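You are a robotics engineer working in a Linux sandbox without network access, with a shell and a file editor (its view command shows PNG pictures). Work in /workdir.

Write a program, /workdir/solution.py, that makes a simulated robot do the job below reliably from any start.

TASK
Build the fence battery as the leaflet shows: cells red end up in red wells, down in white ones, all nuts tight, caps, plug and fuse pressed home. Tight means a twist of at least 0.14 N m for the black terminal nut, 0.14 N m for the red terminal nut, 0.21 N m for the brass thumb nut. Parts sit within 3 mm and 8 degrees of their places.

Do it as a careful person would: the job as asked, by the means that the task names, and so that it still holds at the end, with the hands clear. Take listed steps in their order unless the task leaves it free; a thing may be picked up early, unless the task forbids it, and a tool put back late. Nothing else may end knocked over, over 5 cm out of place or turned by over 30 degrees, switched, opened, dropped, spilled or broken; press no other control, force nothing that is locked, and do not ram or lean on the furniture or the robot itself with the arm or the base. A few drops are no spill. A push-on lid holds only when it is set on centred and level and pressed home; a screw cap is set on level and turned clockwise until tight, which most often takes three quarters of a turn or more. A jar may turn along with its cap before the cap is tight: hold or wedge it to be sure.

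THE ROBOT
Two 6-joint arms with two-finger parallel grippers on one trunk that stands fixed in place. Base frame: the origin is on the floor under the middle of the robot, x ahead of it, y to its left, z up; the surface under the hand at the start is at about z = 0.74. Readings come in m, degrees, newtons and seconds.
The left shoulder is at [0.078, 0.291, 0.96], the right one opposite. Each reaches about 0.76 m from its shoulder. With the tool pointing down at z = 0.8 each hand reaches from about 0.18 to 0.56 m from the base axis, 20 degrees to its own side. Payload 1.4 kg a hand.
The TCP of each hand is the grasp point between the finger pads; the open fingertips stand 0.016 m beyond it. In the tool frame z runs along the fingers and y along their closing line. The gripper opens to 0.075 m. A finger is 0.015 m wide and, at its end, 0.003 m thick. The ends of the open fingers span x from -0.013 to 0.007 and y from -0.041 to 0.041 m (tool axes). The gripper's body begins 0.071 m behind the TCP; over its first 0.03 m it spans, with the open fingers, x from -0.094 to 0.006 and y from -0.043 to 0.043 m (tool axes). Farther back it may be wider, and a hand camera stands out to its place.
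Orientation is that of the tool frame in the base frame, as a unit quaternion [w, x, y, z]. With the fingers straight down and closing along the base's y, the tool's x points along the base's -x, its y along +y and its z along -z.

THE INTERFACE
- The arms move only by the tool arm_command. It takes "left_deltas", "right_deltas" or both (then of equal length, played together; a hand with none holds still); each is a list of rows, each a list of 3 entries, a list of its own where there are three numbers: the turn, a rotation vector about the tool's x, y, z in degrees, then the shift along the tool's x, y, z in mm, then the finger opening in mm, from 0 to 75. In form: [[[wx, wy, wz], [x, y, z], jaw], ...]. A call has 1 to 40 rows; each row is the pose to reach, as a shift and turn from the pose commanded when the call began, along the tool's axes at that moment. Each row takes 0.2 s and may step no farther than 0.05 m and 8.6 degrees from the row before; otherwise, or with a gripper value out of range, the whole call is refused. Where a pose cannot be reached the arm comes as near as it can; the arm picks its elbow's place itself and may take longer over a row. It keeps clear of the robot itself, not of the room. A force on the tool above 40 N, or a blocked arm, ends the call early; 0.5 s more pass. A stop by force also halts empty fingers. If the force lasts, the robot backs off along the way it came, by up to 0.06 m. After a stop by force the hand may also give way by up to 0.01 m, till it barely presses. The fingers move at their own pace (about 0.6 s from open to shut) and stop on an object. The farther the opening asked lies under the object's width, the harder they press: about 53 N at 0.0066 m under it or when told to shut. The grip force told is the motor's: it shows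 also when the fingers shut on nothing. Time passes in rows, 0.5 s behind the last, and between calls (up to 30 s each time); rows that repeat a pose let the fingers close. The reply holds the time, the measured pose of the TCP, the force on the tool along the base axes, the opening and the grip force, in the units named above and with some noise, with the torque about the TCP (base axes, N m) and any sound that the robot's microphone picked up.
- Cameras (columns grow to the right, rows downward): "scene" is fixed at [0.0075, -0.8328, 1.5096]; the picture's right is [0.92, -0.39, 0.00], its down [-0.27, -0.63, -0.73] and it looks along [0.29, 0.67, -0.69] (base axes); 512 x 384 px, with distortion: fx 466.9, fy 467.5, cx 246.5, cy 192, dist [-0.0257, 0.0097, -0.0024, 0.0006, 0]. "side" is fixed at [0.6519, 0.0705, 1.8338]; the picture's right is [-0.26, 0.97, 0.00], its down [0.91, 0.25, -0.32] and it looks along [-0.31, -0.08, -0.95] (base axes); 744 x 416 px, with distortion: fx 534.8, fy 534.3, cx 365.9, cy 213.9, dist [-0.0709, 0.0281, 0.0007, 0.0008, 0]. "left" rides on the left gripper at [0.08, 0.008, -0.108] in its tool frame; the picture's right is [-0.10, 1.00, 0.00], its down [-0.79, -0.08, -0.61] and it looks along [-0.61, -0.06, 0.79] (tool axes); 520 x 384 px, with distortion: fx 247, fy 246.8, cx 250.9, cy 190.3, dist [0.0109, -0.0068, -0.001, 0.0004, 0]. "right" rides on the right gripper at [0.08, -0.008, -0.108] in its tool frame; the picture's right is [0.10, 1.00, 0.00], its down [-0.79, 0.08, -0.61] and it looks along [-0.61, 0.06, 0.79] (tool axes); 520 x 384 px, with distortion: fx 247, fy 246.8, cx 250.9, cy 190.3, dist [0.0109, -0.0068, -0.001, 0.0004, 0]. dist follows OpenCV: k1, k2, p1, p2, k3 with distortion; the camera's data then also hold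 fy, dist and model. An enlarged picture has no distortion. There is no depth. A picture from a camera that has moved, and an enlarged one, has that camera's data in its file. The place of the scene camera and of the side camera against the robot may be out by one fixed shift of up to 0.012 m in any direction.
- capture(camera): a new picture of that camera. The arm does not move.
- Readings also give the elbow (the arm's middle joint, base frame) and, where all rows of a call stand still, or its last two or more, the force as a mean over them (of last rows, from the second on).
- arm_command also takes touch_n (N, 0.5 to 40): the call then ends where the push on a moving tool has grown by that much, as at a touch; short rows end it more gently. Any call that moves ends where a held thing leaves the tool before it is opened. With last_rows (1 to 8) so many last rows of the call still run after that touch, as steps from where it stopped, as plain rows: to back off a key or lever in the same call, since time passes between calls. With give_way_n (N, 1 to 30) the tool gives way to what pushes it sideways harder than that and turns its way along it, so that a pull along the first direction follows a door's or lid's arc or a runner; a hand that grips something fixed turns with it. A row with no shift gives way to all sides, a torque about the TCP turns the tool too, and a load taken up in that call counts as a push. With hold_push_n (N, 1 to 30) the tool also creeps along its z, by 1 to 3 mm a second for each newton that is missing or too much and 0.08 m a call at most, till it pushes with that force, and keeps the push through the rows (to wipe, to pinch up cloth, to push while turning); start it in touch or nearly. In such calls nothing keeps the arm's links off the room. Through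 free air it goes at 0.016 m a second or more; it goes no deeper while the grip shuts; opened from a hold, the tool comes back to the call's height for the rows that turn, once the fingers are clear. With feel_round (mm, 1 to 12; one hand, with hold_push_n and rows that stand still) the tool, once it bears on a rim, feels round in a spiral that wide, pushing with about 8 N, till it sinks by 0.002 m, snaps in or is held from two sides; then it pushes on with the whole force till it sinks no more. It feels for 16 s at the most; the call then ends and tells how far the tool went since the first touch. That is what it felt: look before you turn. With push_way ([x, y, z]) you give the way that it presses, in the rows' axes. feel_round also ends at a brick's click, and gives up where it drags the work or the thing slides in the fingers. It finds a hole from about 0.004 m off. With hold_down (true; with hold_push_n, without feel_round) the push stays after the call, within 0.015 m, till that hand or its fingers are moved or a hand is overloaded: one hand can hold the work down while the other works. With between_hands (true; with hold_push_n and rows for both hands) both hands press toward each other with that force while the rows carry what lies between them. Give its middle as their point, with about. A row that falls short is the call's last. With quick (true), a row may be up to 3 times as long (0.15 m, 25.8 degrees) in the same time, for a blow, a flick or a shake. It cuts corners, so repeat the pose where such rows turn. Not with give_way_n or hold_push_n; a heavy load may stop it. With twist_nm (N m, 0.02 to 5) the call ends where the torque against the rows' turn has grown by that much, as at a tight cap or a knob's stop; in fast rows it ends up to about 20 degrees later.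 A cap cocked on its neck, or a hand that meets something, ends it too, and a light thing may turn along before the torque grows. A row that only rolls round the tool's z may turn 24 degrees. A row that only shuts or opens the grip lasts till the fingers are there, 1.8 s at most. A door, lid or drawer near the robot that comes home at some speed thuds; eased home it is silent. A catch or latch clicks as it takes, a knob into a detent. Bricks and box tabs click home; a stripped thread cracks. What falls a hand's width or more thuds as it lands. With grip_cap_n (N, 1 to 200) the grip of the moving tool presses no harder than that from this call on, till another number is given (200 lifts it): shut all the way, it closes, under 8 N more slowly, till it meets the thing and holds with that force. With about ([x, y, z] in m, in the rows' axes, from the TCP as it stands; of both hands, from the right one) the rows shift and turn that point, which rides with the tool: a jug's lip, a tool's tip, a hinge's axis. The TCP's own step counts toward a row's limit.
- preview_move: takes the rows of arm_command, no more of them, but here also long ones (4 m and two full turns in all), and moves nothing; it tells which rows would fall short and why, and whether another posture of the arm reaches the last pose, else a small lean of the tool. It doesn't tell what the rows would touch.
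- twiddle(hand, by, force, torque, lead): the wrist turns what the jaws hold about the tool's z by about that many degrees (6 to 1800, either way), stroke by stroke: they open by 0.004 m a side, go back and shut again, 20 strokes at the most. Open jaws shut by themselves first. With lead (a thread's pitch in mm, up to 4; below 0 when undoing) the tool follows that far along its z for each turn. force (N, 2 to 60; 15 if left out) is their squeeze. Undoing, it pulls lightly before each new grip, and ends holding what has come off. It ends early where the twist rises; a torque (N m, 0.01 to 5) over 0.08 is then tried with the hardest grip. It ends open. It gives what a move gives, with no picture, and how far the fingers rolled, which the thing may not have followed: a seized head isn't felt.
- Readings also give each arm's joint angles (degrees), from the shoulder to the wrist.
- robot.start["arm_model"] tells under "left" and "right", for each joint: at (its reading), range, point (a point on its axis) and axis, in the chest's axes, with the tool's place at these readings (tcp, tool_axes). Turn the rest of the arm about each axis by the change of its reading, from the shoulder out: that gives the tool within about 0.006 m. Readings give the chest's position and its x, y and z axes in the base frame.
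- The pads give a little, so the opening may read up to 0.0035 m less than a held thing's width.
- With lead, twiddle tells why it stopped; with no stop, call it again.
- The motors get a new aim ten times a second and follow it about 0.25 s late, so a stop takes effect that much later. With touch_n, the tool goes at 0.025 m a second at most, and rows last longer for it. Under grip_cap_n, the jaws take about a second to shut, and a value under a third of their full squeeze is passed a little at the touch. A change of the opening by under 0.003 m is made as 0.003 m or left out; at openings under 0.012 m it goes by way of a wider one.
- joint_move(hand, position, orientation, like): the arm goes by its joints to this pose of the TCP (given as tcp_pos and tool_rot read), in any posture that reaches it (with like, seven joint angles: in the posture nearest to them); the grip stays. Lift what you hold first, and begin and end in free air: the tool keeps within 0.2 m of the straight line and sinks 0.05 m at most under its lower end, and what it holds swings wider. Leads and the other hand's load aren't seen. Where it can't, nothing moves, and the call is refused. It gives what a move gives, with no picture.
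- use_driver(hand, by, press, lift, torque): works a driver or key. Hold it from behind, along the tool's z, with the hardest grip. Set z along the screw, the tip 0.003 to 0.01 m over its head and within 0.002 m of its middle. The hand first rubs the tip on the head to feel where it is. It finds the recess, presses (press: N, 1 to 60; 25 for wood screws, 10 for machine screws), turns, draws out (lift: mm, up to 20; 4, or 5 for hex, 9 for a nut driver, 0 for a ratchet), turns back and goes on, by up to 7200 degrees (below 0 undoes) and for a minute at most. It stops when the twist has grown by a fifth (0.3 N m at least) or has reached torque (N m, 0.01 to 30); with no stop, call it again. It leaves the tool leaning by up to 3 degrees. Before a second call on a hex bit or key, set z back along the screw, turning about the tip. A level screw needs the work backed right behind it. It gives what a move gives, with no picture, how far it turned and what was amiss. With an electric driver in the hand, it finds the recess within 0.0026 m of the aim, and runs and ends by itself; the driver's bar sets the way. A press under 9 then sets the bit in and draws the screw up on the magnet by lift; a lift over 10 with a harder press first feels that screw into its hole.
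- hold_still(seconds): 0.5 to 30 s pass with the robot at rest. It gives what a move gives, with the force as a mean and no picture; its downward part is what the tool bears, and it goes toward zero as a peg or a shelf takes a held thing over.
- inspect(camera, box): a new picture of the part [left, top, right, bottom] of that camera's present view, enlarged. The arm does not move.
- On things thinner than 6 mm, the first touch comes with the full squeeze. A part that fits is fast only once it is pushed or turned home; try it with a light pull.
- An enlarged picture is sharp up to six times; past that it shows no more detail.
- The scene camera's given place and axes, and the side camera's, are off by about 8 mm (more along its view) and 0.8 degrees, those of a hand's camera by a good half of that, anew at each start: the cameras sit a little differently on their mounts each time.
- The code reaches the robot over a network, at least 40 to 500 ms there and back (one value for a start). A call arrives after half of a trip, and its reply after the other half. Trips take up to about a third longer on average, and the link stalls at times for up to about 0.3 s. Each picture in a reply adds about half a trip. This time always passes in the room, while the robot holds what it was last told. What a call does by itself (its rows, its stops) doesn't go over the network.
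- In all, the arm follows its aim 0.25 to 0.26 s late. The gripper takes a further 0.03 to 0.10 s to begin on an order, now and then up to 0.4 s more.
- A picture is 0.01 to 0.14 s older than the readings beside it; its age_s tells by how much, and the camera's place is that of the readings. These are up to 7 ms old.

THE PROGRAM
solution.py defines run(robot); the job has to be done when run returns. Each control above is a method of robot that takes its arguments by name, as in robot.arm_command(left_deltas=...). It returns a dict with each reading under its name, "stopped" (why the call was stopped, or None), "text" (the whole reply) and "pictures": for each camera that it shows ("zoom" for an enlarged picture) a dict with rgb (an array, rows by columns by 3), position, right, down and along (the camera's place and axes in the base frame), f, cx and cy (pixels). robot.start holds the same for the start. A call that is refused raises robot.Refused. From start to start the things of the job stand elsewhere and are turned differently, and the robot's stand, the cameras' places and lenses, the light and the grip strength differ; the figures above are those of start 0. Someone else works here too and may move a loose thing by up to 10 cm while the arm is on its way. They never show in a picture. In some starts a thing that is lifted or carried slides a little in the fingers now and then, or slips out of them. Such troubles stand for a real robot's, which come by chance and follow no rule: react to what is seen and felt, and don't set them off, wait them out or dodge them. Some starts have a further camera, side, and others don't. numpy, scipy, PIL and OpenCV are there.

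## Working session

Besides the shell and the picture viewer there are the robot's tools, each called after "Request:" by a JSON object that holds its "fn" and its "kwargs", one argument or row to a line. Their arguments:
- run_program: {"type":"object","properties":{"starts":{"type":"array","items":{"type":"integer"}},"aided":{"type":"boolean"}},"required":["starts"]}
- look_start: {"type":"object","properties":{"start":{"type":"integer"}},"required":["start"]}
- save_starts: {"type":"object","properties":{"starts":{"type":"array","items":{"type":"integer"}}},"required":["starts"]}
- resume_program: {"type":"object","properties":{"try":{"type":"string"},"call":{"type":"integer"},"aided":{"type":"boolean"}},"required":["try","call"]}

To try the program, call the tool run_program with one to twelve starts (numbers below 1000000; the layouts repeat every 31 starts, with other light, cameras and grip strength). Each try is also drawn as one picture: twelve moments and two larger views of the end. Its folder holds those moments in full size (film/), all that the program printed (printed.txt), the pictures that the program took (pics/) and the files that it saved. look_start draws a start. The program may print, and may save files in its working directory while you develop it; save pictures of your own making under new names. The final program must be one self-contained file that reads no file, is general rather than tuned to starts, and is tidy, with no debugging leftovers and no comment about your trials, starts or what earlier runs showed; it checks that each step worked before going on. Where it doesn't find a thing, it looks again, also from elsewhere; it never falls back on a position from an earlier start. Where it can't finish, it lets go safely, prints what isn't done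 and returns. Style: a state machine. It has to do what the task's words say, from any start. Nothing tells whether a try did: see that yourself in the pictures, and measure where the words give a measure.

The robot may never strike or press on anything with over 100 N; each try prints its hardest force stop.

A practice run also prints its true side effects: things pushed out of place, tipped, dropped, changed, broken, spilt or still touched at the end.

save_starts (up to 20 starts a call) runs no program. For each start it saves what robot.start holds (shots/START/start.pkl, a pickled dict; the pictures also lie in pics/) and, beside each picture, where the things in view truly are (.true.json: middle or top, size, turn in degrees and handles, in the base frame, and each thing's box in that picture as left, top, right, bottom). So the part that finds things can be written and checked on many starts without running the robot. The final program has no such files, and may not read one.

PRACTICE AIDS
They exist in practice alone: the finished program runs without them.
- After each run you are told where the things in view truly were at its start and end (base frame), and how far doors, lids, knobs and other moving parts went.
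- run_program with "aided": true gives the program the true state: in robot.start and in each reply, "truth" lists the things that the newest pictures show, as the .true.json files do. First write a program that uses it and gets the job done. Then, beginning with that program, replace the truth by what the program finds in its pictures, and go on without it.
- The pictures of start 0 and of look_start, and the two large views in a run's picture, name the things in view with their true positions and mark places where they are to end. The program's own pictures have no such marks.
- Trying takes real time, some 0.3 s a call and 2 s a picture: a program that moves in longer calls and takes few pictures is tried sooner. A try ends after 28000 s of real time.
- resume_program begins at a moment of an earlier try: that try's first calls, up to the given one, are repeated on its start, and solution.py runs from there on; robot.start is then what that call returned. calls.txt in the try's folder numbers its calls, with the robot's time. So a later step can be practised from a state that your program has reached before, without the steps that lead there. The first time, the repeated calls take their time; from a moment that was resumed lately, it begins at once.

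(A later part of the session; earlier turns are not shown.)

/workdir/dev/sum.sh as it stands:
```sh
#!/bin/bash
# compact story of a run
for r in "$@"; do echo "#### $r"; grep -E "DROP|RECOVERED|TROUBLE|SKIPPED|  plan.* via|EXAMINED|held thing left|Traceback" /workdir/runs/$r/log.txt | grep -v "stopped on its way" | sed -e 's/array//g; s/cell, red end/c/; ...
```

```bash
cd /workdir; cat src/h_plan.py src/j_job.py
```

```text
# ---------------------------------------------------------------- choosing grips

HEADINGS = np.arange(36) * 10 * DEG
TILTS = np.arange(0, 46, 5) * DEG
ROLLS = np.arange(-30, 31, 10) * DEG


def grip_pose(heading, tilt, height):
    """The tool's pose in the frame of a part when the pads meet its axis at that height."""
    rot = pointing(heading, tilt)
    return frame(np.multiply.outer(height, UP) - rot @ [2 * MM, 0, .012], rot)


def grips_for(kind, pose):
    """The ways to hold a part that rests at this pose, the width held and what speaks against each.

    The grips in one row differ only by a turn about the part's axis."""
    if lean_of(pose) > 45 * DEG:
        rolls = [0.] if kind.sides else ROLLS
        waist, tilt, side, roll = (g.reshape(-1, len(rolls)) for g in np.meshgrid(kind.waists, np.arange(-40, 46, 5) * DEG, [1, -1], rolls, indexing='ij'))
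        grips = grip_pose((1 - side) * np.pi / 2 + roll, tilt + side * np.pi / 2, waist)
        return grips, np.ravel(kind.widths)[0] + 0 * tilt, .5 * np.abs(tilt) + 3 * np.abs(roll) + 40 * np.abs(waist - kind.waists[0])
    hold, tilt, heading = (g.reshape(-1, len(HEADINGS)) for g in np.meshgrid(kind.holds, TILTS, HEADINGS, indexing='ij'))
    grips = grip_pose(heading, tilt, hold + .004 * np.cos(tilt) + .005 * np.sin(tilt))
    quarter = np.arange(len(HEADINGS)) % 18
    widths = kind.widths if np.isscalar(kind.widths) else np.select([quarter == 0, quarter == 9], kind.widths, 0)
    return grips, widths + 0 * tilt, 70 * np.abs(hold - kind.holds[0]) + .9 * np.abs(tilt - 10 * DEG) ** 1.5 + 6 * np.maximum(0, tilt - 25 * DEG)


def pose_costs(arm, relief, tools, widths, gaps, lift, push=0.):
    """What speaks against each tool pose (infinite: impossible), and the opening that suits it best."""
    spare = np.minimum(arm.spare(tools, push), arm.spare(raised(tools, lift)))
    cost, jaw, widths = np.full(spare.shape, np.inf), np.zeros(spare.shape), widths + np.zeros(spare.shape)
    penalty = [[-MM, 0, 1.5 * MM, 3 * MM, 5 * MM, 8 * MM, 12 * MM], [1e3, 7, 3, 1.3, .5, .15, 0]]
    for width in np.unique(widths[(widths > 0) & (spare > 0)]):
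        able = (spare > 0) & (widths == width)
        shut = relief.room(apply(tools[able], hand_points(width)))
        options = np.array([np.interp(np.minimum(shut, relief.room(apply(tools[able], hand_points(min(75, width + 2 * g))))), *penalty)
                            + np.interp(g, [3, 5, 7, 10], [2, .7, .25, 0]) for g in gaps])
        cost[able] = np.where(options.min(0) < 100, options.min(0), np.inf) + 1.5 * np.maximum(0, 1 - spare[able] / (20 * DEG)) ** 2
        jaw[able] = np.minimum(75, width + 2 * np.array(gaps)[options.argmin(0)])
    aside = wrap(np.arctan2(-tools[..., 0, 1], tools[..., 1, 1]) - arm.bearing(tools[..., :3, 3]))
    for pose in arm.shunned:
        unlike = norm(tools[..., :3, :3] - pose[:3, :3], axis=(-1, -2)) ** 2 + norm(tools[..., :3, 3] - pose[:3, 3], axis=-1) ** 2 / .015
        cost += 1.5 * np.exp(-2 * unlike)
    return cost + .15 * aside ** 2, jaw


class Pickup:
    """The best ways for an arm to pick up a part that rests at a pose."""

    def __init__(self, arm, relief, kind, pose):
        grips, widths, extra = grips_for(kind, pose)
        cost, jaw = pose_costs(arm, relief, pose @ grips, widths, (5, 7, 10), .025)
        cost += extra
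        best = np.isfinite(cost) & (cost.argsort(1).argsort(1) < (10 if kind.sides else 1))
        self.arm, self.relief, self.kind = arm, relief, kind
        self.grips, self.widths, self.costs, self.jaws = grips[best], widths[best], cost[best], jaw[best]


class Move:
    """The best way to bring a part from a pickup to one of several poses, each with its extra cost."""

    def __init__(self, pickup, targets, lift, extra=0., push=0.):
        self.arm, self.pickup, self.cost, self.final = pickup.arm, pickup, np.inf, False
        if not len(pickup.grips):
            return
        cost, jaw = pose_costs(self.arm, pickup.relief, targets @ pickup.grips[:, None], pickup.widths[:, None], (3, 5, 7), lift, push)
        total = cost + extra + pickup.costs[:, None]
        i, k = np.unravel_index(total.argmin(), total.shape)
        self.cost, self.target, self.release_to = total[i, k], targets[k], jaw[i, k]
        self.grip, self.width, self.open_to = pickup.grips[i], pickup.widths[i], pickup.jaws[i]


class Turning:
    """The best way for an arm to turn a nut down to its seat: a grip, and the angle it can sweep clockwise from there."""

    def __init__(self, arm, relief, kind, seat):
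        grips, _, extra = grips_for(kind, seat)
        cost = pose_costs(arm, relief, seat @ grips, kind.widths, (7,), .025)[0] + .5 * extra
        worst = np.maximum.accumulate([np.roll(cost, k, 1) for k in range(20)])[3:]
        total = worst + 6 / HEADINGS[3:20, None, None]
        n, *best = np.unravel_index(total.argmin(), total.shape)
        self.arm, self.cost, self.sweep, self.target = arm, total.min(), HEADINGS[3 + n], seat
        self.grip, self.width, self.open_to = grips[tuple(best)], kind.widths, kind.widths + 14


def ways_round(kind, pose):
    """The poses in which a part takes the same place."""
    return pose @ level([0, 0, 0], np.arange(kind.sides) * 2 * np.pi / kind.sides if kind.sides else HEADINGS)


def cheapest(moves):
    return min(moves, key=lambda move: move.cost)


def to_seat(bench, pickup, step, resting=None):
    """The best move to a seat; a part that is already resting in its mouth keeps its way round."""
    targets = ways_round(step.kind, bench.holder @ step.seat)
    turning = 0. if resting is None else 5 * np.abs(wrap(yaw_of(targets) - yaw_of(resting)))
    move = Move(pickup, targets, step.mouth + .025, turning, step.push)
    move.final = True
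    return move


def pickups_of(bench, part, *absent):
    return [Pickup(arm, bench.relief(arm, part, *absent), part.kind, part.pose) for arm in bench.arms]


def plan_fitting(bench, part, step, entered, *absent):
    """The next move that brings a part to its seat: straight there, onto its foot, or to a free spot for the other arm."""
    kind, pickups, fallen = part.kind, pickups_of(bench, part, *absent), lean_of(part.pose) > 45 * DEG
    moves = [to_seat(bench, pickup, step, part.pose if entered else None) for pickup in pickups]
    if fallen and kind is not FUSE:
        moves = []
    elif cheapest(moves).cost < (100 if entered or kind is FUSE and not fallen else 3.5):
        return cheapest(moves)
    spots = bench.free_spots(part)
    far = {arm: arm.reach(spots) for arm in bench.arms}
    for pickup, other in zip(pickups, pickups[::-1]):
        order = np.abs(far[pickup.arm] - .36) + .3 * norm(spots - part.middle, axis=1) if fallen else np.maximum(*far.values())
        for spot in spread_out(spots[np.argsort(order)], 3):
            move = Move(pickup, *righted(kind, spot, pickup.arm)) if fallen else stood(pickup, spot)
            if np.isfinite(move.cost) and not fallen:
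                move.cost += 1.5 + to_seat(bench, Pickup(other.arm, other.relief, kind, move.target), step).cost
            moves.append(move)
    return cheapest(moves or [stood(pickups[0], part.pose[:3, 3])])


def stood(pickup, spot):
    return Move(pickup, level(spot, HEADINGS[::3] if pickup.kind.sides else HEADINGS), .02)


def plan_clearing(bench, part, step, cost):
    """A neighbour that hems a part in and the move that takes it aside; None if no such move makes fitting it cost less."""
    near = [p for p in bench.parts if p is not part and p.pose is not None and not p.fitted and p.kind is not FUSE
            and lean_of(p.pose) < 45 * DEG and norm(p.middle - part.middle) < .11]
    if not near or plan_fitting(bench, part, step, False, *near).cost >= cost - 2:
        return None

    def hindrance(other):
        return min(pickup.costs.min(initial=20) for pickup in pickups_of(bench, part, other)) + 20 * norm(other.middle - part.middle)

    for other in sorted(near, key=hindrance):
        spots = bench.free_spots(other)
        spots = spots[norm(spots - part.middle, axis=1) > .12]
        spots = spread_out(spots[np.argsort(np.maximum(bench.left.reach(spots), bench.right.reach(spots)))], 5)
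        moves = [stood(pickup, spot) for pickup in pickups_of(bench, other) for spot in spots]
        if moves and cheapest(moves).cost < 10:
            return other, cheapest(moves)
    return None


def plan_onward(bench, part, step, move, origin):
    """The next move of a held part: to the seat of the step if one is given, else to a free spot, else back to its origin."""
    pickup = copy(move.pickup)
    pickup.relief, pickup.grips = bench.relief(move.arm), inv(part.in_hand)[None]
    pickup.widths, pickup.jaws, pickup.costs = np.array([[move.width], [move.open_to], [0]])
    fitting = to_seat(bench, pickup, step) if step else None
    if fitting and fitting.cost < np.inf:
        return fitting
    spots = bench.free_spots(part)
    spots = spread_out(spots[np.argsort(norm(spots - move.arm.tool()[:3, 3], axis=1))], 8)
    targets = np.concatenate([origin[None]] + [level(spot, HEADINGS[::3]) for spot in spots])
    aside = Move(pickup, targets, .02, 5. * (np.arange(len(targets)) == 0))
    if aside.cost == np.inf:
        aside.target, aside.release_to = origin, move.open_to
    return aside


def plan_turning(bench, part, step):
    best = cheapest([Turning(arm, bench.relief(arm, part), part.kind, bench.holder @ step.seat) for arm in bench.arms])
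    if best.cost == np.inf:
        raise Trouble(f'no arm can turn the {part.kind.name}')
    return best


def righted(kind, spot, arm):
    """Where a fallen part may go: on its foot, if need be leaning a little, or else to lie more handily."""
    most = np.arctan2(kind.shape.solids[0].size.min(), kind.height / 2) * .55
    poses, extra = [], []
    for lean in np.array([-1, -.5, 0, .5, 1]) * min(most, 20 * DEG) if kind is not FUSE else ():
        poses += list(level(spot + UP * kind.shape.solids[0].size.max() * abs(np.sin(lean)), HEADINGS[::2]) @ frame(rot=about(1, lean)))
        extra += [1.5 * abs(lean) / most] * len(HEADINGS[::2])
    for side, roll in product((90, -90), [0.] if kind.sides else ROLLS):
        poses.append(level(spot, arm.bearing(spot) + side * DEG) @ kind.fallen[0] @ level([0, 0, 0], roll))
        extra.append(9.)
    return np.array(poses), .02, np.array(extra)


def spread_out(spots, count):
    chosen = []
    for spot in spots:
        if len(chosen) < count and all(norm(spot - other) > .04 for other in chosen):
            chosen.append(spot)
    return chosen

# ---------------------------------------------------------------- the job

class Job:
    """The state machine: each state is a method that returns the next state."""

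    PATIENCE = 10

    def __init__(self, robot):
        self.bench, self.todo, self.troubles = Bench(robot), list(STEPS), 0
        self.bench.parts = [Part(step.kind) for step in STEPS]
        self.refused, self.carry, self.part, self.state = robot.Refused, None, None, self.prepare

    def run(self):
        while self.state:
            try:
                self.state = self.state()
            except (Trouble, self.refused) as trouble:
                self.state = self.troubled(trouble)

    def troubled(self, trouble):
        print('Trouble:', trouble)
        self.troubles += 1
        if self.carry:
            self.carry.arm.shunned.append(self.carry.arm.tool())
        return self.recover if self.troubles < self.PATIENCE else self.give_up

    def entered(self):
        """Whether the part rests in the mouth over its seat."""
        return self.todo[0].entered(gap(self.bench.holder @ self.todo[0].seat, level(self.part.pose[:3, 3]))) and lean_of(self.part.pose) < 20 * DEG

    def prepare(self):
        """Learn how the cameras sit, and find the holder."""
        bench = self.bench
        for arm in bench.arms:
            bench.take_turn(arm)
            bench.check_fingers(arm)
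            arm.set_jaw(75, 1)
        bench.find_holder()
        return self.survey

    def survey(self):
        """Calibrate the next arm on the holder, and find its tray and the parts there."""
        bench = self.bench
        arm, kinds = (bench.left, LEFT_KINDS) if bench.trays else (bench.right, RIGHT_KINDS)
        bench.take_turn(arm)
        views = bench.calibrate(arm)
        if not bench.leaflet:
            bench.find_leaflet(views)
        tiles = bench.find_tray(arm)
        bench.locate(tiles, kinds, .6)
        bench.locate(tiles + views, kinds)
        return self.choose

    def choose(self):
        bench, self.carry = self.bench, None
        if len(bench.trays) < 2:
            return self.prepare if bench.holder is None else self.survey
        if not self.todo:
            return self.finish
        step = self.todo[0]
        if self.part is None:
            seat = (bench.holder @ step.seat)[:3, 3]
            loose = [p for p in bench.parts if p.kind is step.kind and not p.fitted]
            self.part = min(loose, key=lambda p: np.inf if p.pose is None else norm(p.pose[:3, 3] - seat))
        if self.part.pose is None:
            return self.search
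        return self.screw if step.twist and self.entered() else self.approach

    def search(self):
        self.bench.look_in_seat(self.part, self.todo[0])
        if self.part.pose is None:
            self.bench.look_for(self.part)
        return self.choose

    def approach(self):
        """Reach for the part, or first for a neighbour that hems it in."""
        bench, part, step = self.bench, self.part, self.todo[0]
        if askew(part.pose):
            bench.examine(part)
        move = plan_fitting(bench, part, step, self.entered())
        if move.cost > 6 and not self.entered():
            part, move = plan_clearing(bench, part, step, move.cost) or (part, move)
        if part is not self.part and part.kind is step.kind:
            self.part = part
            return self.choose
        if move.cost == np.inf:
            bench.lose(part)
            raise Trouble(f'no arm can take the {part.kind.name} where it lies')
        self.carry = Carry(bench, part, step, move)
        return self.grasp if self.carry.approach() else self.choose

    def grasp(self):
        carry = self.carry
        carry.straddle()
        entered = self.entered()
        carry.shut()
        if entered and carry.move.final:
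            return self.seat
        carry.lift()
        carry.measure()
        return self.insert if carry.move.final else self.set_down

    def set_down(self):
        self.carry.set_down()
        return self.choose

    def insert(self):
        self.carry.bring(self.todo[0].mouth + .022)
        self.carry.aim()
        self.carry.enter()
        return self.seat

    def seat(self):
        carry, step = self.carry, self.todo[0]
        for attempt in range(5):
            carry.slide(attempt * 1.5 * DEG)
            if step.twist or step.push or carry.aim()[2] < 2 * MM:
                return self.press if step.push else self.release
        raise Trouble(f'the {step.kind.name} did not go home')

    def press(self):
        carry, step = self.carry, self.todo[0]
        for attempt in range(1, 4):
            if not step.entered(carry.aim()):
                break
            carry.press(step.push + attempt)
            if (carry.aim()[2] < 2 * MM or attempt == 3) and carry.is_fast():
                return self.release
            carry.slide(attempt * 2 * DEG)
        raise Trouble(f'the {step.kind.name} could not be pressed home')

    def release(self):
        self.carry.let_go(self.carry.move.release_to)
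        self.carry.withdraw()
        return self.screw if self.todo[0].twist else self.check

    def screw(self):
        self.carry = Screwing(self.bench, self.part, self.todo[0])
        self.carry.approach()
        self.carry.straddle()
        return self.run_down

    def run_down(self):
        self.carry.line_up()
        if self.carry.stalled():
            raise Trouble(f'the {self.part.kind.name} does not go down its thread')
        return self.tighten if self.carry.stroke() else self.run_down

    def tighten(self):
        self.carry.line_up()
        if not self.carry.tighten():
            return self.run_down
        self.carry.withdraw()
        return self.check

    def check(self):
        if not self.todo[0].home(self.carry.resting()):
            raise Trouble(f'the {self.part.kind.name} does not sit in its place')
        self.part.pose, self.part.fitted = self.bench.holder @ self.carry.seat, True
        self.todo.pop(0)
        self.part, self.troubles, self.bench.left.shunned, self.bench.right.shunned = None, 0, [], []
        return self.choose

    def recover(self):
        """Get the hand clear, and go on from what is known. A fuse cannot stand, so it is not put aside."""
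        bench, carry = self.bench, self.carry
        bench.left.adrift = bench.right.adrift = True
        if not (carry and carry.back_off()):
            self.carry = None
        if bench.holder_lost:
            bench.find_holder_again()
        if not self.carry:
            return self.choose
        carry.go_on(carry.part is self.part and (self.troubles % 3 or carry.kind is FUSE))
        return self.insert if carry.move.final else self.set_down

    def give_up(self):
        """Let go as gently as can be, and tell what is left."""
        if self.carry:
            with suppress(Trouble, self.refused):
                if self.carry.back_off():
                    self.carry.go_on(False)
                    self.carry.set_down()
            with suppress(self.refused):
                self.carry.arm.set_jaw(self.carry.move.open_to)
        print('Not done:', '; '.join(step.kind.name for step in self.todo))
        return self.finish

    def finish(self):
        for arm in self.bench.arms:
            with suppress(Trouble, self.refused):
                self.bench.park(arm)
        return None


def run(robot):
    Job(robot).run()
```

```bash
cd /workdir; cat src/i_work.py
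```

```text
# ---------------------------------------------------------------- handling one part

class Step:
    """One step of the leaflet: a kind of part and its seat on the holder, in mm.

    mouth: the height at which its foot has to find a way in; sink: how far it then goes in at least;
    push: the force that takes it home; twist: the torque that makes it tight."""

    def __init__(self, kind, at, z, mouth, sink=2.5, push=0., twist=0.):
        self.kind, self.seat, self.mouth = kind, frame(np.r_[at, z] * MM), (mouth - z) * MM
        self.sink, self.push, self.twist = sink * MM, push, twist

    def entered(self, miss):
        """Whether a part that lies so far from the seat is in the mouth."""
        return miss[2] < self.mouth - self.sink and norm(miss[:2]) < 4 * MM and norm(miss[3:5]) < 20 * DEG

    def home(self, miss):
        return norm(miss[:2]) < 3 * MM and miss[2] < 2.2 * MM and norm(miss[3:5 + bool(self.kind.sides)]) < 7 * DEG


STEPS = [*(Step(CELL_UP, at, 16, 34) for at, colour in WELLS if colour == 'red'),
         *(Step(CELL_DOWN, at, 16, 34) for at, colour in WELLS if colour == 'white'),
         *(Step(PLATE, at, 86, 131) for at in POSTS),
         *(Step(THUMB_NUT, at, 102, 131, twist=.21) for at in POSTS),
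         Step(GUARD, (26, 0), 116, 131),
         *(Step(CAP, at, 121, 131, push=32) for at in POSTS),
         Step(RED_NUT, TERMINALS['red'], 55.5, 68, twist=.14), Step(BLACK_NUT, TERMINALS['black'], 55.5, 68, twist=.14),
         Step(FUSE, FUSE_SLOT, 51, 63, sink=1, push=32), Step(PLUG, SOCKET, 51, 62.2, push=32)]


class Carry:
    """One part on its way, in one hand."""

    def __init__(self, bench, part, step, move):
        self.bench, self.part, self.kind, self.step, self.arm, self.origin = bench, part, part.kind, step, move.arm, part.pose
        self.take_on(move)

    def take_on(self, move):
        self.move, self.target, self.seat = move, move.target, inv(self.bench.holder) @ move.target

    # -- picking up

    def reach_over(self, pose):
        """How far the fingertips come below the top of the part when they hold it at this pose."""
        return apply(pose, self.kind.shape.corners)[:, 2].max() - apply(pose @ self.move.grip, FINGERTIP)[2]

    def sight(self, reach):
        """Look at the resting part again; returns how far it lies from where it was thought to be.

        A part that lies askew has been examined, and may show badly from so near."""
        part, aside = self.part, gap(self.part.pose, self.target)[:3] * [1, 1, 0]
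        seated = norm(aside) < 4 * MM and lean_of(part.pose) < 20 * DEG
        guess = moved(part.pose, aside) if seated else grounded(self.bench.trays, self.kind, part.pose)
        view = self.arm.look(self.kind.shape.around(guess, reach + 3 * MM))
        seen = Sighting(view, self.kind, guess, self.bench.scene(part), reach, seated)
        if askew(part.pose) and seen.score < .4:
            return 0.
        if seen.doubtful:
            self.bench.lose(part)
            raise Trouble(f'the {self.kind.name} is not where it was seen')
        change, part.pose = gap(part.pose, seen.pose), seen.pose
        return norm(change * [1, 1, .5, .04, .04, .04])

    def approach(self):
        """Bring the open hand over the part; True if it lies as the move was planned for."""
        pose = self.part.pose
        self.bench.take_turn(self.arm)
        self.bench.travel(self.arm, raised(pose @ self.move.grip, self.reach_over(pose) + .018), self.move.open_to)
        self.arm.anchor()
        return self.sight(10 * MM) < 7 * MM

    def glide(self, goal, step=4 * MM, push=0.):
        self.arm.shake(self.arm.line(self.arm.tool_at(self.arm.goal), goal, step), push=push)

    def straddle(self):
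        """Lower the open fingers round the part."""
        arm, part, grip = self.arm, self.part, self.move.grip
        arm.settle(raised(part.pose @ grip, self.reach_over(part.pose) + 6 * MM), 1.5 * MM, 3)
        self.glide(part.pose @ grip)
        self.sight(5 * MM)
        if norm(gap(part.pose @ grip, arm.tool())[:3] * [1, .7, .7]) > 2 * MM and arm.settle(part.pose @ grip, 1.2 * MM, 5) > 4 * MM:
            raise Trouble(f'the fingers did not get round the {self.kind.name}')

    def shut(self, force=200):
        """Close the fingers on the part, which squares it up between the pads."""
        arm, part, planned = self.arm, self.part, inv(self.move.grip)
        arm.set_jaw(0, grip_cap_n=force)
        if not arm.gripping(self.move.width):
            if arm.opening < 3:
                self.bench.lose(part)
            arm.set_jaw(self.move.open_to)
            raise Trouble(f'the fingers did not close on the {self.kind.name} as they should')
        part.in_hand = moved(planned, gap(planned, inv(arm.tool()) @ part.pose) * [1, 0, 1, 0, 1, 0])
        self.origin, part.pose, arm.load = part.pose, None, part

    def lift(self):
        """Raise the part, unless it is fast."""
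        start = self.arm.tool()
        self.glide(raised(start, .03), 6 * MM)
        if gap(start, self.arm.tool())[2] < .012:
            self.glide(start, 6 * MM)
            self.let_go(self.move.open_to)
            raise Trouble(f'the {self.kind.name} does not come away')

    def held(self):
        """The pose of the part in the hand."""
        if not self.arm.gripping(self.move.width):
            raise Trouble(f'the {self.kind.name} left the fingers')
        return self.arm.tool() @ self.part.in_hand

    def measure(self):
        """See how the part sits in the hand, where it can slide and swing between the pads."""
        shape, others = self.kind.shape, self.bench.scene()
        view = self.arm.look(shape.around(self.held(), 8 * MM))
        view.riders = view.riders[:1]
        near, closing = view.tool @ self.part.in_hand, view.tool[:3, 1]
        far = search([view], near, shape, others, [.011, .011, 0, .2], 1.2 * MM, 2 * MM, view.tool[:3, [2, 0, 1]])[0]
        spread = [2 * MM, MM, 2 * MM, .012, .03, .04 if self.kind.sides else 1e-5]
        axes = np.c_[np.cross(closing, near[:3, 2]), closing, near[:3, 2]]
        fit = plainest(Fit([view], guess, shape, others, spread, 2 * MM, 1.2 * MM, axes) for guess in (near, far))
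        if fit.score > .3:
            self.part.in_hand = inv(view.tool) @ fit.pose

    # -- putting down

    def tool_for(self, pose):
        return pose @ inv(self.part.in_hand)

    def bring(self, height):
        """Carry the part to this height over its target."""
        self.bench.travel(self.arm, self.tool_for(raised(self.target, height)))
        self.held()

    def set_down(self):
        """Put the part on a free spot."""
        self.bring(.03)
        self.measure()
        self.arm.settle(self.tool_for(raised(self.target, .016)), 2 * MM, 2)
        self.glide(self.tool_for(raised(self.target, -2 * MM)), 3 * MM, 1.)
        if gap(self.target, self.held())[2] > 5 * MM:
            self.bench.taken.append(self.target[:3, 3])
            raise Trouble(f'something is in the way of setting the {self.kind.name} down')
        self.let_go(self.move.release_to)
        self.withdraw()

    def let_go(self, jaw):
        arm, part = self.arm, self.part
        part.pose, part.in_hand, arm.load = arm.tool() @ part.in_hand, None, None
        arm.follow([arm.q])
        arm.set_jaw(jaw)

    def withdraw(self):
        self.glide(raised(self.arm.tool(), self.reach_over(self.part.pose) + .012), 6 * MM)

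    def back_off(self):
        """Get the hand clear after a trouble; True if it still holds the part."""
        arm = self.arm
        arm.set_jaw(arm.jaw)
        if arm.load and arm.opening > 3:
            self.move.width = arm.opening + arm.PAD_GIVE
            self.lift()
            return True
        if arm.load:
            self.let_go(arm.opening)
            self.bench.lose(self.part)
        self.glide(raised(arm.tool(), .025), 6 * MM)
        return False

    def go_on(self, fit):
        """Choose anew where to take the held part: to its seat if it is to be fitted, else aside."""
        self.take_on(plan_onward(self.bench, self.part, self.step if fit else None, self.move, self.origin))

    # -- fitting

    def see_seat(self):
        self.target = self.bench.see_holder(self.arm, self.target[:3, 3]) @ self.seat

    def aim(self):
        """Measure the seat and the held part; returns how far the part lies from its seat."""
        self.held()
        self.see_seat()
        self.measure()
        return gap(self.target, self.held())

    def enter(self):
        """Feel the part into the mouth over its seat."""
        arm = self.arm
        for offset in np.vstack([np.zeros((2, 3)), circle(2.2 * MM, 5), circle(4 * MM, 7)]) + self.step.mouth * UP:
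            arm.settle(self.tool_for(moved(self.target, offset + 9 * MM * UP)), 3 * MM, 2, point=self.part.in_hand[:3, 3])
            self.aim()
            mouth = moved(self.target, offset)
            arm.trim(mouth)
            arm.land(mouth)
            arm.shake([arm.solve(self.tool_for(raised(mouth, -3 * MM)))[0]] * 4, push=np.array([.5, 1, 1.5, 1.5]))
            if self.step.entered(self.aim()):
                return
        raise Trouble(f'the {self.kind.name} did not go into its place')

    def swing(self, tool, angles):
        """Motor angles that turn the tool from this pose about the axis of the seat."""
        axis = frame(self.target[:3, 3])
        return list(self.arm.solve(axis @ level([0, 0, 0], angles) @ inv(axis) @ tool)[0])

    def slide(self, wiggle=0.):
        """Let the part slide down as far as it goes, turning it to and fro by that angle."""
        seated = self.tool_for(self.target)
        turns = np.repeat([0, .5, 1, .5, 0, -.5, -1, -.5, 0] if wiggle else [0], 2) * wiggle
        self.arm.shake(self.arm.line(self.arm.tool(), seated, 3 * MM) + self.swing(seated, turns), push=2.5)

    def press(self, force):
        """Push the part straight down with this force, and ease off again."""
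        arm = self.arm
        arm.goal = arm.solve(self.tool_for(self.target))[0]
        arm.send(arm.steps(arm.aim, [arm.rest_aim(arm.goal, f) for f in np.interp(range(18), [0, 9, 12, 17], [3, force, force, 1])]))

    def is_fast(self):
        """Try the part with a light pull."""
        arm, heights, seated = self.arm, [], self.arm.q
        for push in 0., -3., 0.:
            arm.shake([seated] * 2, push=push)
            heights.append(self.held()[2, 3])
        return heights[1] - heights[0] < 3.5 * MM

    def resting(self):
        """Measure the seat and the part that rests on it; returns how far the part lies from its seat."""
        self.see_seat()
        self.sight(4 * MM)
        return gap(self.target, self.part.pose)


class Screwing(Carry):
    """A nut on its stud, turned stroke by stroke."""

    FRICTION = .12

    def __init__(self, bench, part, step):
        super().__init__(bench, part, step, plan_turning(bench, part, step))
        self.twist, self.squeeze, self.heights, self.drift = step.twist, 48, [], np.zeros(3)
        part.pose = raised(self.target, gap(self.target, part.pose)[2])

    def line_up(self):
        """With the open fingers round the nut, get ready for a stroke; notes the nut's height over its seat."""
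        self.heights.append(self.resting()[2])
        nut = self.part.pose = raised(self.target, self.heights[-1])
        miss = gap(nut @ self.move.grip, self.arm.tool())[:3]
        self.drift = np.clip(self.drift + .5 * miss.clip(-4 * MM, 4 * MM), -3 * MM, 3 * MM)
        if miss[2] > 9 * MM or norm(miss) > 3 * MM and self.arm.settle(nut @ self.move.grip, 2.5 * MM, 3) > 4.5 * MM:
            self.straddle()
        self.part.pose = nut

    def turn(self, sweep, pace, **options):
        """Grip the nut and turn it clockwise; returns the angle, and the torque that it bears at the end."""
        arm = self.arm
        self.shut(self.squeeze)
        start = arm.tool()
        arm.follow(self.swing(start, -np.linspace(0, sweep, 1 + round(sweep / pace))[1:]), push=2., quick=True, **options)
        twist = np.inf if arm.reply['stopped'] else arm.reply[arm.side + '_ft_torque'][2] - self.FRICTION
        return (yaw_of(start) - yaw_of(arm.tool()) + .5) % (2 * np.pi) - .5, twist

    def go_back(self, angle, nut):
        self.part.pose, self.part.in_hand, self.arm.load = nut, None, None
        path = self.swing(nut @ self.move.grip, np.linspace(-angle, 0, 2 + int(abs(angle) / (12 * DEG))))
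        path[-1] = self.arm.solve(moved(nut @ self.move.grip, -self.drift))[0]
        self.arm.shake(path[:1] * 3 + path, self.move.open_to)

    def stroke(self):
        """One sweep and back; True if the nut has begun to bear."""
        nut = self.part.pose
        angle, twist = self.turn(self.move.sweep, (12 if self.heights[-1] > 2 * MM else 7) * DEG, twist_nm=1.3 * self.twist)
        self.go_back(angle, nut)
        return twist > self.twist

    def tighten(self):
        """A short sweep, in which the pads slip before the thread can strip; True if the nut bore more than it must."""
        nut = self.part.pose
        angle, twist = self.turn(28 * DEG, 2 * DEG)
        self.let_go(self.move.open_to)
        self.go_back(angle, nut)
        self.squeeze += 3
        return self.twist + self.FRICTION < twist < np.inf

    def stalled(self):
        return len(self.heights) > 8 and self.heights[-1] > self.heights[-9] - .7 * MM

    def back_off(self):
        if self.arm.load:
            self.let_go(self.move.open_to)
        return super().back_off()
```

Request:
{"fn": "run_program", "kwargs": {
  "starts": [12,14,3,5],
  "aided": true
}}

```text
start 12: the program ran to its end; ended at 1720 s after 992 calls; force stops 0; side effects: none; picture: runs/042_start12/film.png
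truly, at the start (base frame, m): cell holder middle [0.437, -0.09, 0.806], turned -93.0 degrees; lithium cell middle [0.588, 0.118, 0.784], turned -90.0 degrees; lithium cell middle [0.523, 0.118, 0.784], turned 90.0 degrees; lithium cell middle [0.588, 0.18, 0.784], turned -90.0 degrees; lithium cell middle [0.523, 0.18, 0.784], turned 90.0 degrees; lithium cell middle [0.588, 0.242, 0.784], turned -90.0 degrees; lithium cell middle [0.523, 0.242, 0.784], turned 90.0 degrees; lithium cell middle [0.588, 0.304, 0.784], turned -90.0 degrees; lithium cell middle [0.523, 0.304, 0.784], turned 90.0 degrees; copper link plate middle [0.502, -0.328, 0.757], turned -92.0 degrees; copper link plate middle [0.497, -0.448, 0.757], turned -92.0 degrees; clear terminal guard middle [0.595, -0.392, 0.769], turned -92.0 degrees; black terminal nut middle [0.438, 0.304, 0.759], turned -90.0 degrees; red terminal nut middle [0.438, 0.242, 0.759], turned -90.0 degrees; brass thumb nut middle [0.393, -0.29, 0.756], turned 103.0 degrees; white stud cap middle [0.424, -0.429, 0.758], turned 87.0 degrees
truly, at the end (base frame, m): cell holder middle [0.437, -0.09, 0.806], turned -93.0 degrees; lithium cell middle [0.588, 0.118, 0.784], turned -90.0 degrees; lithium cell middle [0.523, 0.118, 0.784], turned 90.0 degrees; lithium cell middle [0.588, 0.18, 0.784], turned -90.0 degrees; lithium cell middle [0.523, 0.18, 0.784], turned 90.0 degrees; lithium cell middle [0.588, 0.242, 0.784], turned -90.0 degrees; lithium cell middle [0.523, 0.242, 0.784], turned 90.0 degrees; lithium cell middle [0.588, 0.304, 0.784], turned -90.0 degrees; lithium cell middle [0.523, 0.304, 0.784], turned 90.0 degrees; copper link plate middle [0.339, -0.398, 0.757], turned -61.0 degrees; copper link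 plate middle [0.47, -0.284, 0.757], turned 1.0 degrees; clear terminal guard middle [0.607, -0.395, 0.769], turned -92.0 degrees; black terminal nut middle [0.331, 0.14, 0.759], turned -150.0 degrees; red terminal nut middle [0.366, 0.318, 0.759], turned -30.0 degrees; brass thumb nut middle [0.395, 0.11, 0.756], turned 115.0 degrees; white stud cap middle [0.343, -0.457, 0.758], turned -29.0 degrees
Trouble: the right arm was stopped on its way
Trouble: the right arm was stopped on its way
Trouble: the right arm was stopped on its way
Trouble: the right arm was stopped on its way
Trouble: the right arm was stopped on its way
Trouble: something is in the way of setting the guard down
Trouble: the right arm was stopped on its way
Trouble: the white cap is not where it was seen
Trouble: the right arm was stopped on its way
Trouble: the left arm was stopped on its way
Trouble: the left arm was stopped on its way
Trouble: the left arm was stopped on its way
Trouble: the fuse does not lie where it was seen
Trouble: the fingers did not close on the fuse as they should
Not done: fuse; plug
Trouble: the right arm was stopped on its way

start 14: the program ran to its end; ended at 1311 s after 839 calls; force stops 0; side effects: none; picture: runs/042_start14/film.png
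truly, at the start (base frame, m): cell holder middle [0.444, -0.08, 0.806], turned -91.0 degrees; lithium cell middle [0.563, 0.122, 0.784], turned -90.0 degrees; lithium cell middle [0.498, 0.121, 0.784], turned 90.0 degrees; lithium cell middle [0.562, 0.184, 0.784], turned -90.0 degrees; lithium cell middle [0.497, 0.183, 0.784], turned 90.0 degrees; lithium cell middle [0.562, 0.246, 0.784], turned -90.0 degrees; lithium cell middle [0.497, 0.245, 0.784], turned 90.0 degrees; lithium cell middle [0.561, 0.308, 0.784], turned -90.0 degrees; lithium cell middle [0.496, 0.307, 0.784], turned 90.0 degrees; copper link plate middle [0.443, -0.32, 0.757], turned -90.0 degrees; copper link plate middle [0.443, -0.44, 0.757], turned -90.0 degrees; clear terminal guard middle [0.538, -0.38, 0.769], turned -90.0 degrees; black terminal nut middle [0.411, 0.307, 0.759], turned -90.0 degrees; red terminal nut middle [0.412, 0.245, 0.759], turned -90.0 degrees; brass thumb nut middle [0.363, -0.284, 0.756], turned -90.0 degrees; white stud cap middle [0.381, -0.389, 0.758], turned -150.0 degrees
truly, at the end (base frame, m): cell holder middle [0.444, -0.08, 0.806], turned -91.0 degrees; lithium cell middle [0.562, 0.122, 0.784], turned -90.0 degrees; lithium cell middle [0.497, 0.121, 0.784], turned 90.0 degrees; lithium cell middle [0.562, 0.184, 0.784], turned -90.0 degrees; lithium cell middle [0.497, 0.183, 0.784], turned 91.0 degrees; lithium cell middle [0.561, 0.246, 0.784], turned -90.0 degrees; lithium cell middle [0.496, 0.245, 0.784], turned 90.0 degrees; lithium cell middle [0.561, 0.308, 0.784], turned -90.0 degrees; lithium cell middle [0.496, 0.307, 0.784], turned 90.0 degrees; copper link plate middle [0.308, 0.14, 0.757], turned -61.0 degrees; copper link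 plate middle [0.35, -0.455, 0.761], turned -54.0 degrees; clear terminal guard middle [0.296, -0.333, 0.767], turned -151.0 degrees; black terminal nut middle [0.336, 0.232, 0.759], turned -128.0 degrees; red terminal nut middle [0.367, 0.292, 0.759], turned -91.0 degrees; brass thumb nut middle [0.363, -0.284, 0.756], turned -89.0 degrees; white stud cap middle [0.466, -0.483, 0.758], turned -151.0 degrees
Trouble: the right arm was stopped on its way
Trouble: the right arm was stopped on its way
Trouble: the right arm was stopped on its way
Trouble: the brass thumb nut is not where it was seen
Trouble: the brass thumb nut is not where it was seen
Not done: brass thumb nut; brass thumb nut; guard; white cap; white cap; red terminal nut; black terminal nut; fuse; plug
Trouble: the right arm was stopped on its way
Trouble: the right arm was stopped on its way
Trouble: something is in the way of setting the guard down
Trouble: the right arm was stopped on its way
Trouble: the right arm was stopped on its way
Trouble: the left arm was stopped on its way
Trouble: the left arm was stopped on its way
Trouble: the left arm was stopped on its way
Trouble: no arm can take the fuse where it lies
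Trouble: no arm can take the fuse where it lies
Not done: fuse; plug
Trouble: the right arm was stopped on its way
Trouble: the left arm was stopped on its way
Trouble: the left arm was stopped on its way
Not done: plug

start 3: the program ran to its end; ended at 1510 s after 734 calls; force stops 0; side effects: none; picture: runs/042_start3/film.png
truly, at the start (base frame, m): cell holder middle [0.499, -0.034, 0.806], turned -91.0 degrees; lithium cell middle [0.646, 0.172, 0.784], turned -91.0 degrees; lithium cell middle [0.581, 0.173, 0.784], turned 89.0 degrees; lithium cell middle [0.647, 0.234, 0.784], turned -91.0 degrees; lithium cell middle [0.582, 0.235, 0.784], turned 89.0 degrees; lithium cell middle [0.649, 0.295, 0.784], turned -91.0 degrees; lithium cell middle [0.584, 0.297, 0.784], turned 89.0 degrees; lithium cell middle [0.65, 0.357, 0.784], turned -91.0 degrees; lithium cell middle [0.585, 0.359, 0.784], turned 89.0 degrees; copper link plate middle [0.543, -0.27, 0.757], turned -90.0 degrees; copper link plate middle [0.543, -0.39, 0.757], turned -90.0 degrees; clear terminal guard middle [0.638, -0.33, 0.769], turned -90.0 degrees; black terminal nut middle [0.469, 0.37, 0.759], turned -123.0 degrees; red terminal nut middle [0.499, 0.299, 0.759], turned -91.0 degrees; brass thumb nut middle [0.463, -0.234, 0.756], turned -90.0 degrees; white stud cap middle [0.464, -0.393, 0.758], turned 75.0 degrees
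truly, at the end (base frame, m): cell holder middle [0.499, -0.034, 0.806], turned -91.0 degrees; lithium cell middle [0.646, 0.172, 0.784], turned -91.0 degrees; lithium cell middle [0.581, 0.173, 0.784], turned 89.0 degrees; lithium cell middle [0.647, 0.234, 0.784], turned -91.0 degrees; lithium cell middle [0.582, 0.235, 0.784], turned 89.0 degrees; lithium cell middle [0.649, 0.295, 0.784], turned -91.0 degrees; lithium cell middle [0.584, 0.297, 0.784], turned 89.0 degrees; lithium cell middle [0.65, 0.357, 0.784], turned -91.0 degrees; lithium cell middle [0.585, 0.359, 0.784], turned 89.0 degrees; copper link plate middle [0.425, 0.168, 0.757], turned -59.0 degrees; copper link plate middle [0.392, -0.346, 0.757], turned -89.0 degrees; clear terminal guard middle [0.657, -0.334, 0.769], turned -90.0 degrees; black terminal nut middle [0.457, 0.377, 0.759], turned -74.0 degrees; red terminal nut middle [0.401, 0.347, 0.759], turned -66.0 degrees; brass thumb nut middle [0.421, -0.436, 0.756], turned -180.0 degrees; white stud cap middle [0.387, -0.228, 0.758], turned 45.0 degrees
Trouble: the right arm was stopped on its way
Trouble: the right arm was stopped on its way
Trouble: the right arm was stopped on its way
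Trouble: the right arm was stopped on its way
Trouble: the right arm was stopped on its way
Trouble: the right arm was stopped on its way
Trouble: the right arm was stopped on its way
Trouble: the left arm was stopped on its way
Trouble: the red terminal nut is not where it was seen
Trouble: the left arm was stopped on its way
Trouble: the left arm was stopped on its way
Trouble: the fuse is not where it was seen
Trouble: no arm can take the fuse where it lies
Not done: fuse; plug
Trouble: the left arm was stopped on its way

start 5: the program ran to its end; ended at 1733 s after 857 calls; force stops 0; side effects: none; picture: runs/042_start5/film.png
truly, at the start (base frame, m): cell holder middle [0.32, -0.181, 0.806], turned -81.0 degrees; lithium cell middle [0.493, 0.024, 0.784], turned -90.0 degrees; lithium cell middle [0.428, 0.024, 0.784], turned 90.0 degrees; lithium cell middle [0.493, 0.086, 0.784], turned -90.0 degrees; lithium cell middle [0.428, 0.086, 0.784], turned 90.0 degrees; lithium cell middle [0.493, 0.148, 0.784], turned -90.0 degrees; lithium cell middle [0.428, 0.148, 0.784], turned 90.0 degrees; lithium cell middle [0.493, 0.21, 0.784], turned -90.0 degrees; lithium cell middle [0.428, 0.21, 0.784], turned 90.0 degrees; copper link plate middle [0.393, -0.42, 0.757], turned -90.0 degrees; copper link plate middle [0.393, -0.54, 0.757], turned -90.0 degrees; clear terminal guard middle [0.488, -0.48, 0.769], turned -90.0 degrees; black terminal nut middle [0.343, 0.21, 0.759], turned -90.0 degrees; red terminal nut middle [0.343, 0.148, 0.759], turned -90.0 degrees; brass thumb nut middle [0.284, -0.39, 0.756], turned 13.0 degrees; white stud cap middle [0.275, -0.568, 0.758], turned -116.0 degrees
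truly, at the end (base frame, m): cell holder middle [0.32, -0.181, 0.806], turned -81.0 degrees; lithium cell middle [0.493, 0.024, 0.784], turned -90.0 degrees; lithium cell middle [0.428, 0.024, 0.784], turned 90.0 degrees; lithium cell middle [0.493, 0.086, 0.784], turned -90.0 degrees; lithium cell middle [0.428, 0.086, 0.784], turned 90.0 degrees; lithium cell middle [0.493, 0.148, 0.784], turned -90.0 degrees; lithium cell middle [0.428, 0.148, 0.784], turned 90.0 degrees; lithium cell middle [0.493, 0.21, 0.784], turned -90.0 degrees; lithium cell middle [0.428, 0.21, 0.784], turned 90.0 degrees; copper link plate middle [0.415, -0.434, 0.763], turned -86.0 degrees; copper link plate middle [0.388, -0.586, 0.757], turned -119.0 degrees; clear terminal guard middle [0.24, -0.46, 0.763], turned 180.0 degrees; black terminal nut middle [0.298, 0.194, 0.759], turned -30.0 degrees; red terminal nut middle [0.271, 0.077, 0.759], turned -90.0 degrees; brass thumb nut middle [0.359, -0.498, 0.756], turned 6.0 degrees; white stud cap middle [0.268, -0.555, 0.758], turned 175.0 degrees
Trouble: the left arm was stopped on its way
Trouble: the left arm was stopped on its way
Trouble: the left arm was stopped on its way
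Trouble: the left arm was stopped on its way
Trouble: the right arm was stopped on its way
Not done: link plate; link plate; brass thumb nut; brass thumb nut; guard; white cap; white cap; red terminal nut; black terminal nut; fuse; plug
Trouble: the right arm was stopped on its way
Trouble: the right arm was stopped on its way
Trouble: the brass thumb nut left the fingers
Trouble: the right arm was stopped on its way
Trouble: the right arm was stopped on its way
Trouble: the right arm was stopped on its way
Trouble: the right arm was stopped on its way
Trouble: the white cap is not where it was seen
Trouble: the white cap is not where it was seen
Not done: white cap; red terminal nut; black terminal nut; fuse; plug
Trouble: the right arm was stopped on its way
Trouble: the left arm was stopped on its way
Trouble: the right arm was stopped on its way
Trouble: the right arm was stopped on its way
```

```bash
cd /workdir; N=70 dev/sum.sh 042_start12 042_start14
```

```text
#### 042_start12
DROP link plate row 1 of 21 at [ 0.5 -0.3 0.9]
RECOVERED link plate in hand lean 11 [('copper link plate', 10)]
 plan link plate right via cost 0.3 tilt 24 head -53>-20 hold 6.0
DROP link plate row 2 of 22 at [ 0.5 -0.5 0.9]
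RECOVERED link plate in hand lean 0 [('copper link plate', 0)]
 plan link plate right via cost 0.3 tilt 10 head -83>10 hold 5.8
DROP brass thumb nut row 5 of 17 at [ 0.4 -0.3 0.9]
RECOVERED brass thumb nut in hand lean 0 [('brass thumb nut', 0)]
 plan brass thumb nut right via cost 0.3 tilt 25 head 20>50 hold 4.8
DROP brass thumb nut row 1 of 14 at [ 0.4 -0.3 0.9]
RECOVERED brass thumb nut in hand lean 0 []
 plan brass thumb nut right via cost 0.3 tilt 10 head -60>-30 hold 1.9
DROP guard row 4 of 21 at [ 0.6 -0.4 0.9]
RECOVERED guard in hand lean 1 [('clear terminal guard', 0)]
 plan guard right via cost 0.8 tilt 20 head -3>60 hold 5.9
TROUBLE something is in the way of setting the guard down
RECOVERED guard in hand lean 5 [('clear terminal guard', 6)]
 plan guard right via cost 5.3 tilt 24 head 60>-4 hold 8.1
DROP white cap row 1 of 15 at [ 0.5 -0.4 0.8]
TROUBLE the white cap is not where it was seen
RECOVERED white cap in hand lean 0 [('white stud cap', 0)]
 plan white cap right via cost 0.3 tilt 20 head 60>-60 hold 7.2
DROP white cap row 6 of 15 at [ 0.5 -0.3 0.9]
RECOVERED white cap in hand lean 0 []
 plan white cap right via cost 0.3 tilt 20 head -30>-30 hold 8.0
DROP red terminal nut row 7 of 26 at [0.5 0.2 0.9]
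RECOVERED red terminal nut in hand lean 0 [('red terminal nut', 0)]
 plan red terminal nut left via cost 0.3 tilt 30 head -60>-0 hold 5.8
DROP black terminal nut row 3 of 14 at [0.4 0.2 0.8]
RECOVERED black terminal nut in hand lean 0 [('black terminal nut', 0)]
 plan black terminal nut left via cost 0.3 tilt 21 head 20>-40 hold 4.7
DROP fuse row 7 of 13 at [0.4 0. 0.9]
TROUBLE the fuse does not lie where it was seen
TROUBLE the fingers did not close on the fuse as they should
SKIPPED fuse
DROP plug row 2 of 15 at [0.3 0.1 0.9]
 EXAMINED [324. 66. 752.] lean 90 ('black terminal nut', 0, ([ -4.9, -79.5, -7. ]))
 plan plug right via cost 2.9 tilt 41 head 90>-70 hold 13.9
RECOVERED plug in hand lean 1 []
 plan plug right via cost 0.3 tilt 10 head 50>-20 hold 15.7
#### 042_start14
DROP link plate row 1 of 25 at [ 0.4 -0.3 0.9]
RECOVERED link plate in hand lean 11 [('copper link plate', 10)]
 plan link plate right via cost 0.3 tilt 29 head 41>70 hold 8.5
DROP link plate row 5 of 20 at [ 0.4 -0.4 0.9]
RECOVERED link plate in hand lean 10 [('copper link plate', 10)]
 plan link plate right via cost 0.3 tilt 12 head -48>-20 hold 5.9
DROP brass thumb nut row 1 of 17 at [ 0.4 -0.3 0.9]
TROUBLE the brass thumb nut is not where it was seen
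TROUBLE the brass thumb nut is not where it was seen
SKIPPED brass thumb nut
DROP brass thumb nut row 6 of 19 at [ 0.4 -0.3 0.9]
RECOVERED brass thumb nut in hand lean 18 [('white stud cap', 0)]
 plan brass thumb nut right via cost 0.3 tilt 3 head -70>-10 hold 5.8
DROP guard row 1 of 21 at [ 0.5 -0.4 0.9]
RECOVERED guard in hand lean 1 [('clear terminal guard', 0)]
 plan guard right via cost 0.4 tilt 20 head 1>60 hold 9.4
TROUBLE something is in the way of setting the guard down
RECOVERED guard in hand lean 2 [('clear terminal guard', 3)]
 plan guard right via cost 0.4 tilt 21 head 60>-60 hold 9.5
DROP white cap row 5 of 31 at [ 0.4 -0.4 0.9]
RECOVERED white cap in hand lean 0 [('white stud cap', 0)]
 plan white cap right via cost 0.3 tilt 20 head -20>-20 hold 7.7
DROP white cap row 6 of 16 at [ 0.5 -0.3 0.9]
RECOVERED white cap in hand lean 0 []
 plan white cap right via cost 0.3 tilt 20 head -0>-30 hold 8.4
DROP red terminal nut row 5 of 26 at [0.4 0.2 0.9]
RECOVERED red terminal nut in hand lean 0 [('red terminal nut', 0)]
 plan red terminal nut left via cost 0.3 tilt 25 head 10>10 hold 3.9
DROP black terminal nut row 7 of 15 at [0.4 0.1 0.8]
RECOVERED black terminal nut in hand lean 1 [('black terminal nut', 0)]
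 plan black terminal nut left via cost 0.3 tilt 20 head 30>-0 hold 7.6
DROP fuse row 4 of 13 at [0.4 0.1 0.9]
 EXAMINED [394. 176. 760.] lean 118 ('black terminal nut', 0, ([ 55.1, -52.1, 1.2]))
TROUBLE no arm can take the fuse where it lies
 EXAMINED [393. 175. 760.] lean 115 ('black terminal nut', 0, ([ 54. , -53. , 1.1]))
TROUBLE no arm can take the fuse where it lies
SKIPPED fuse
DROP plug row 1 of 17 at [0.4 0.1 0.9]
SKIPPED plug
```

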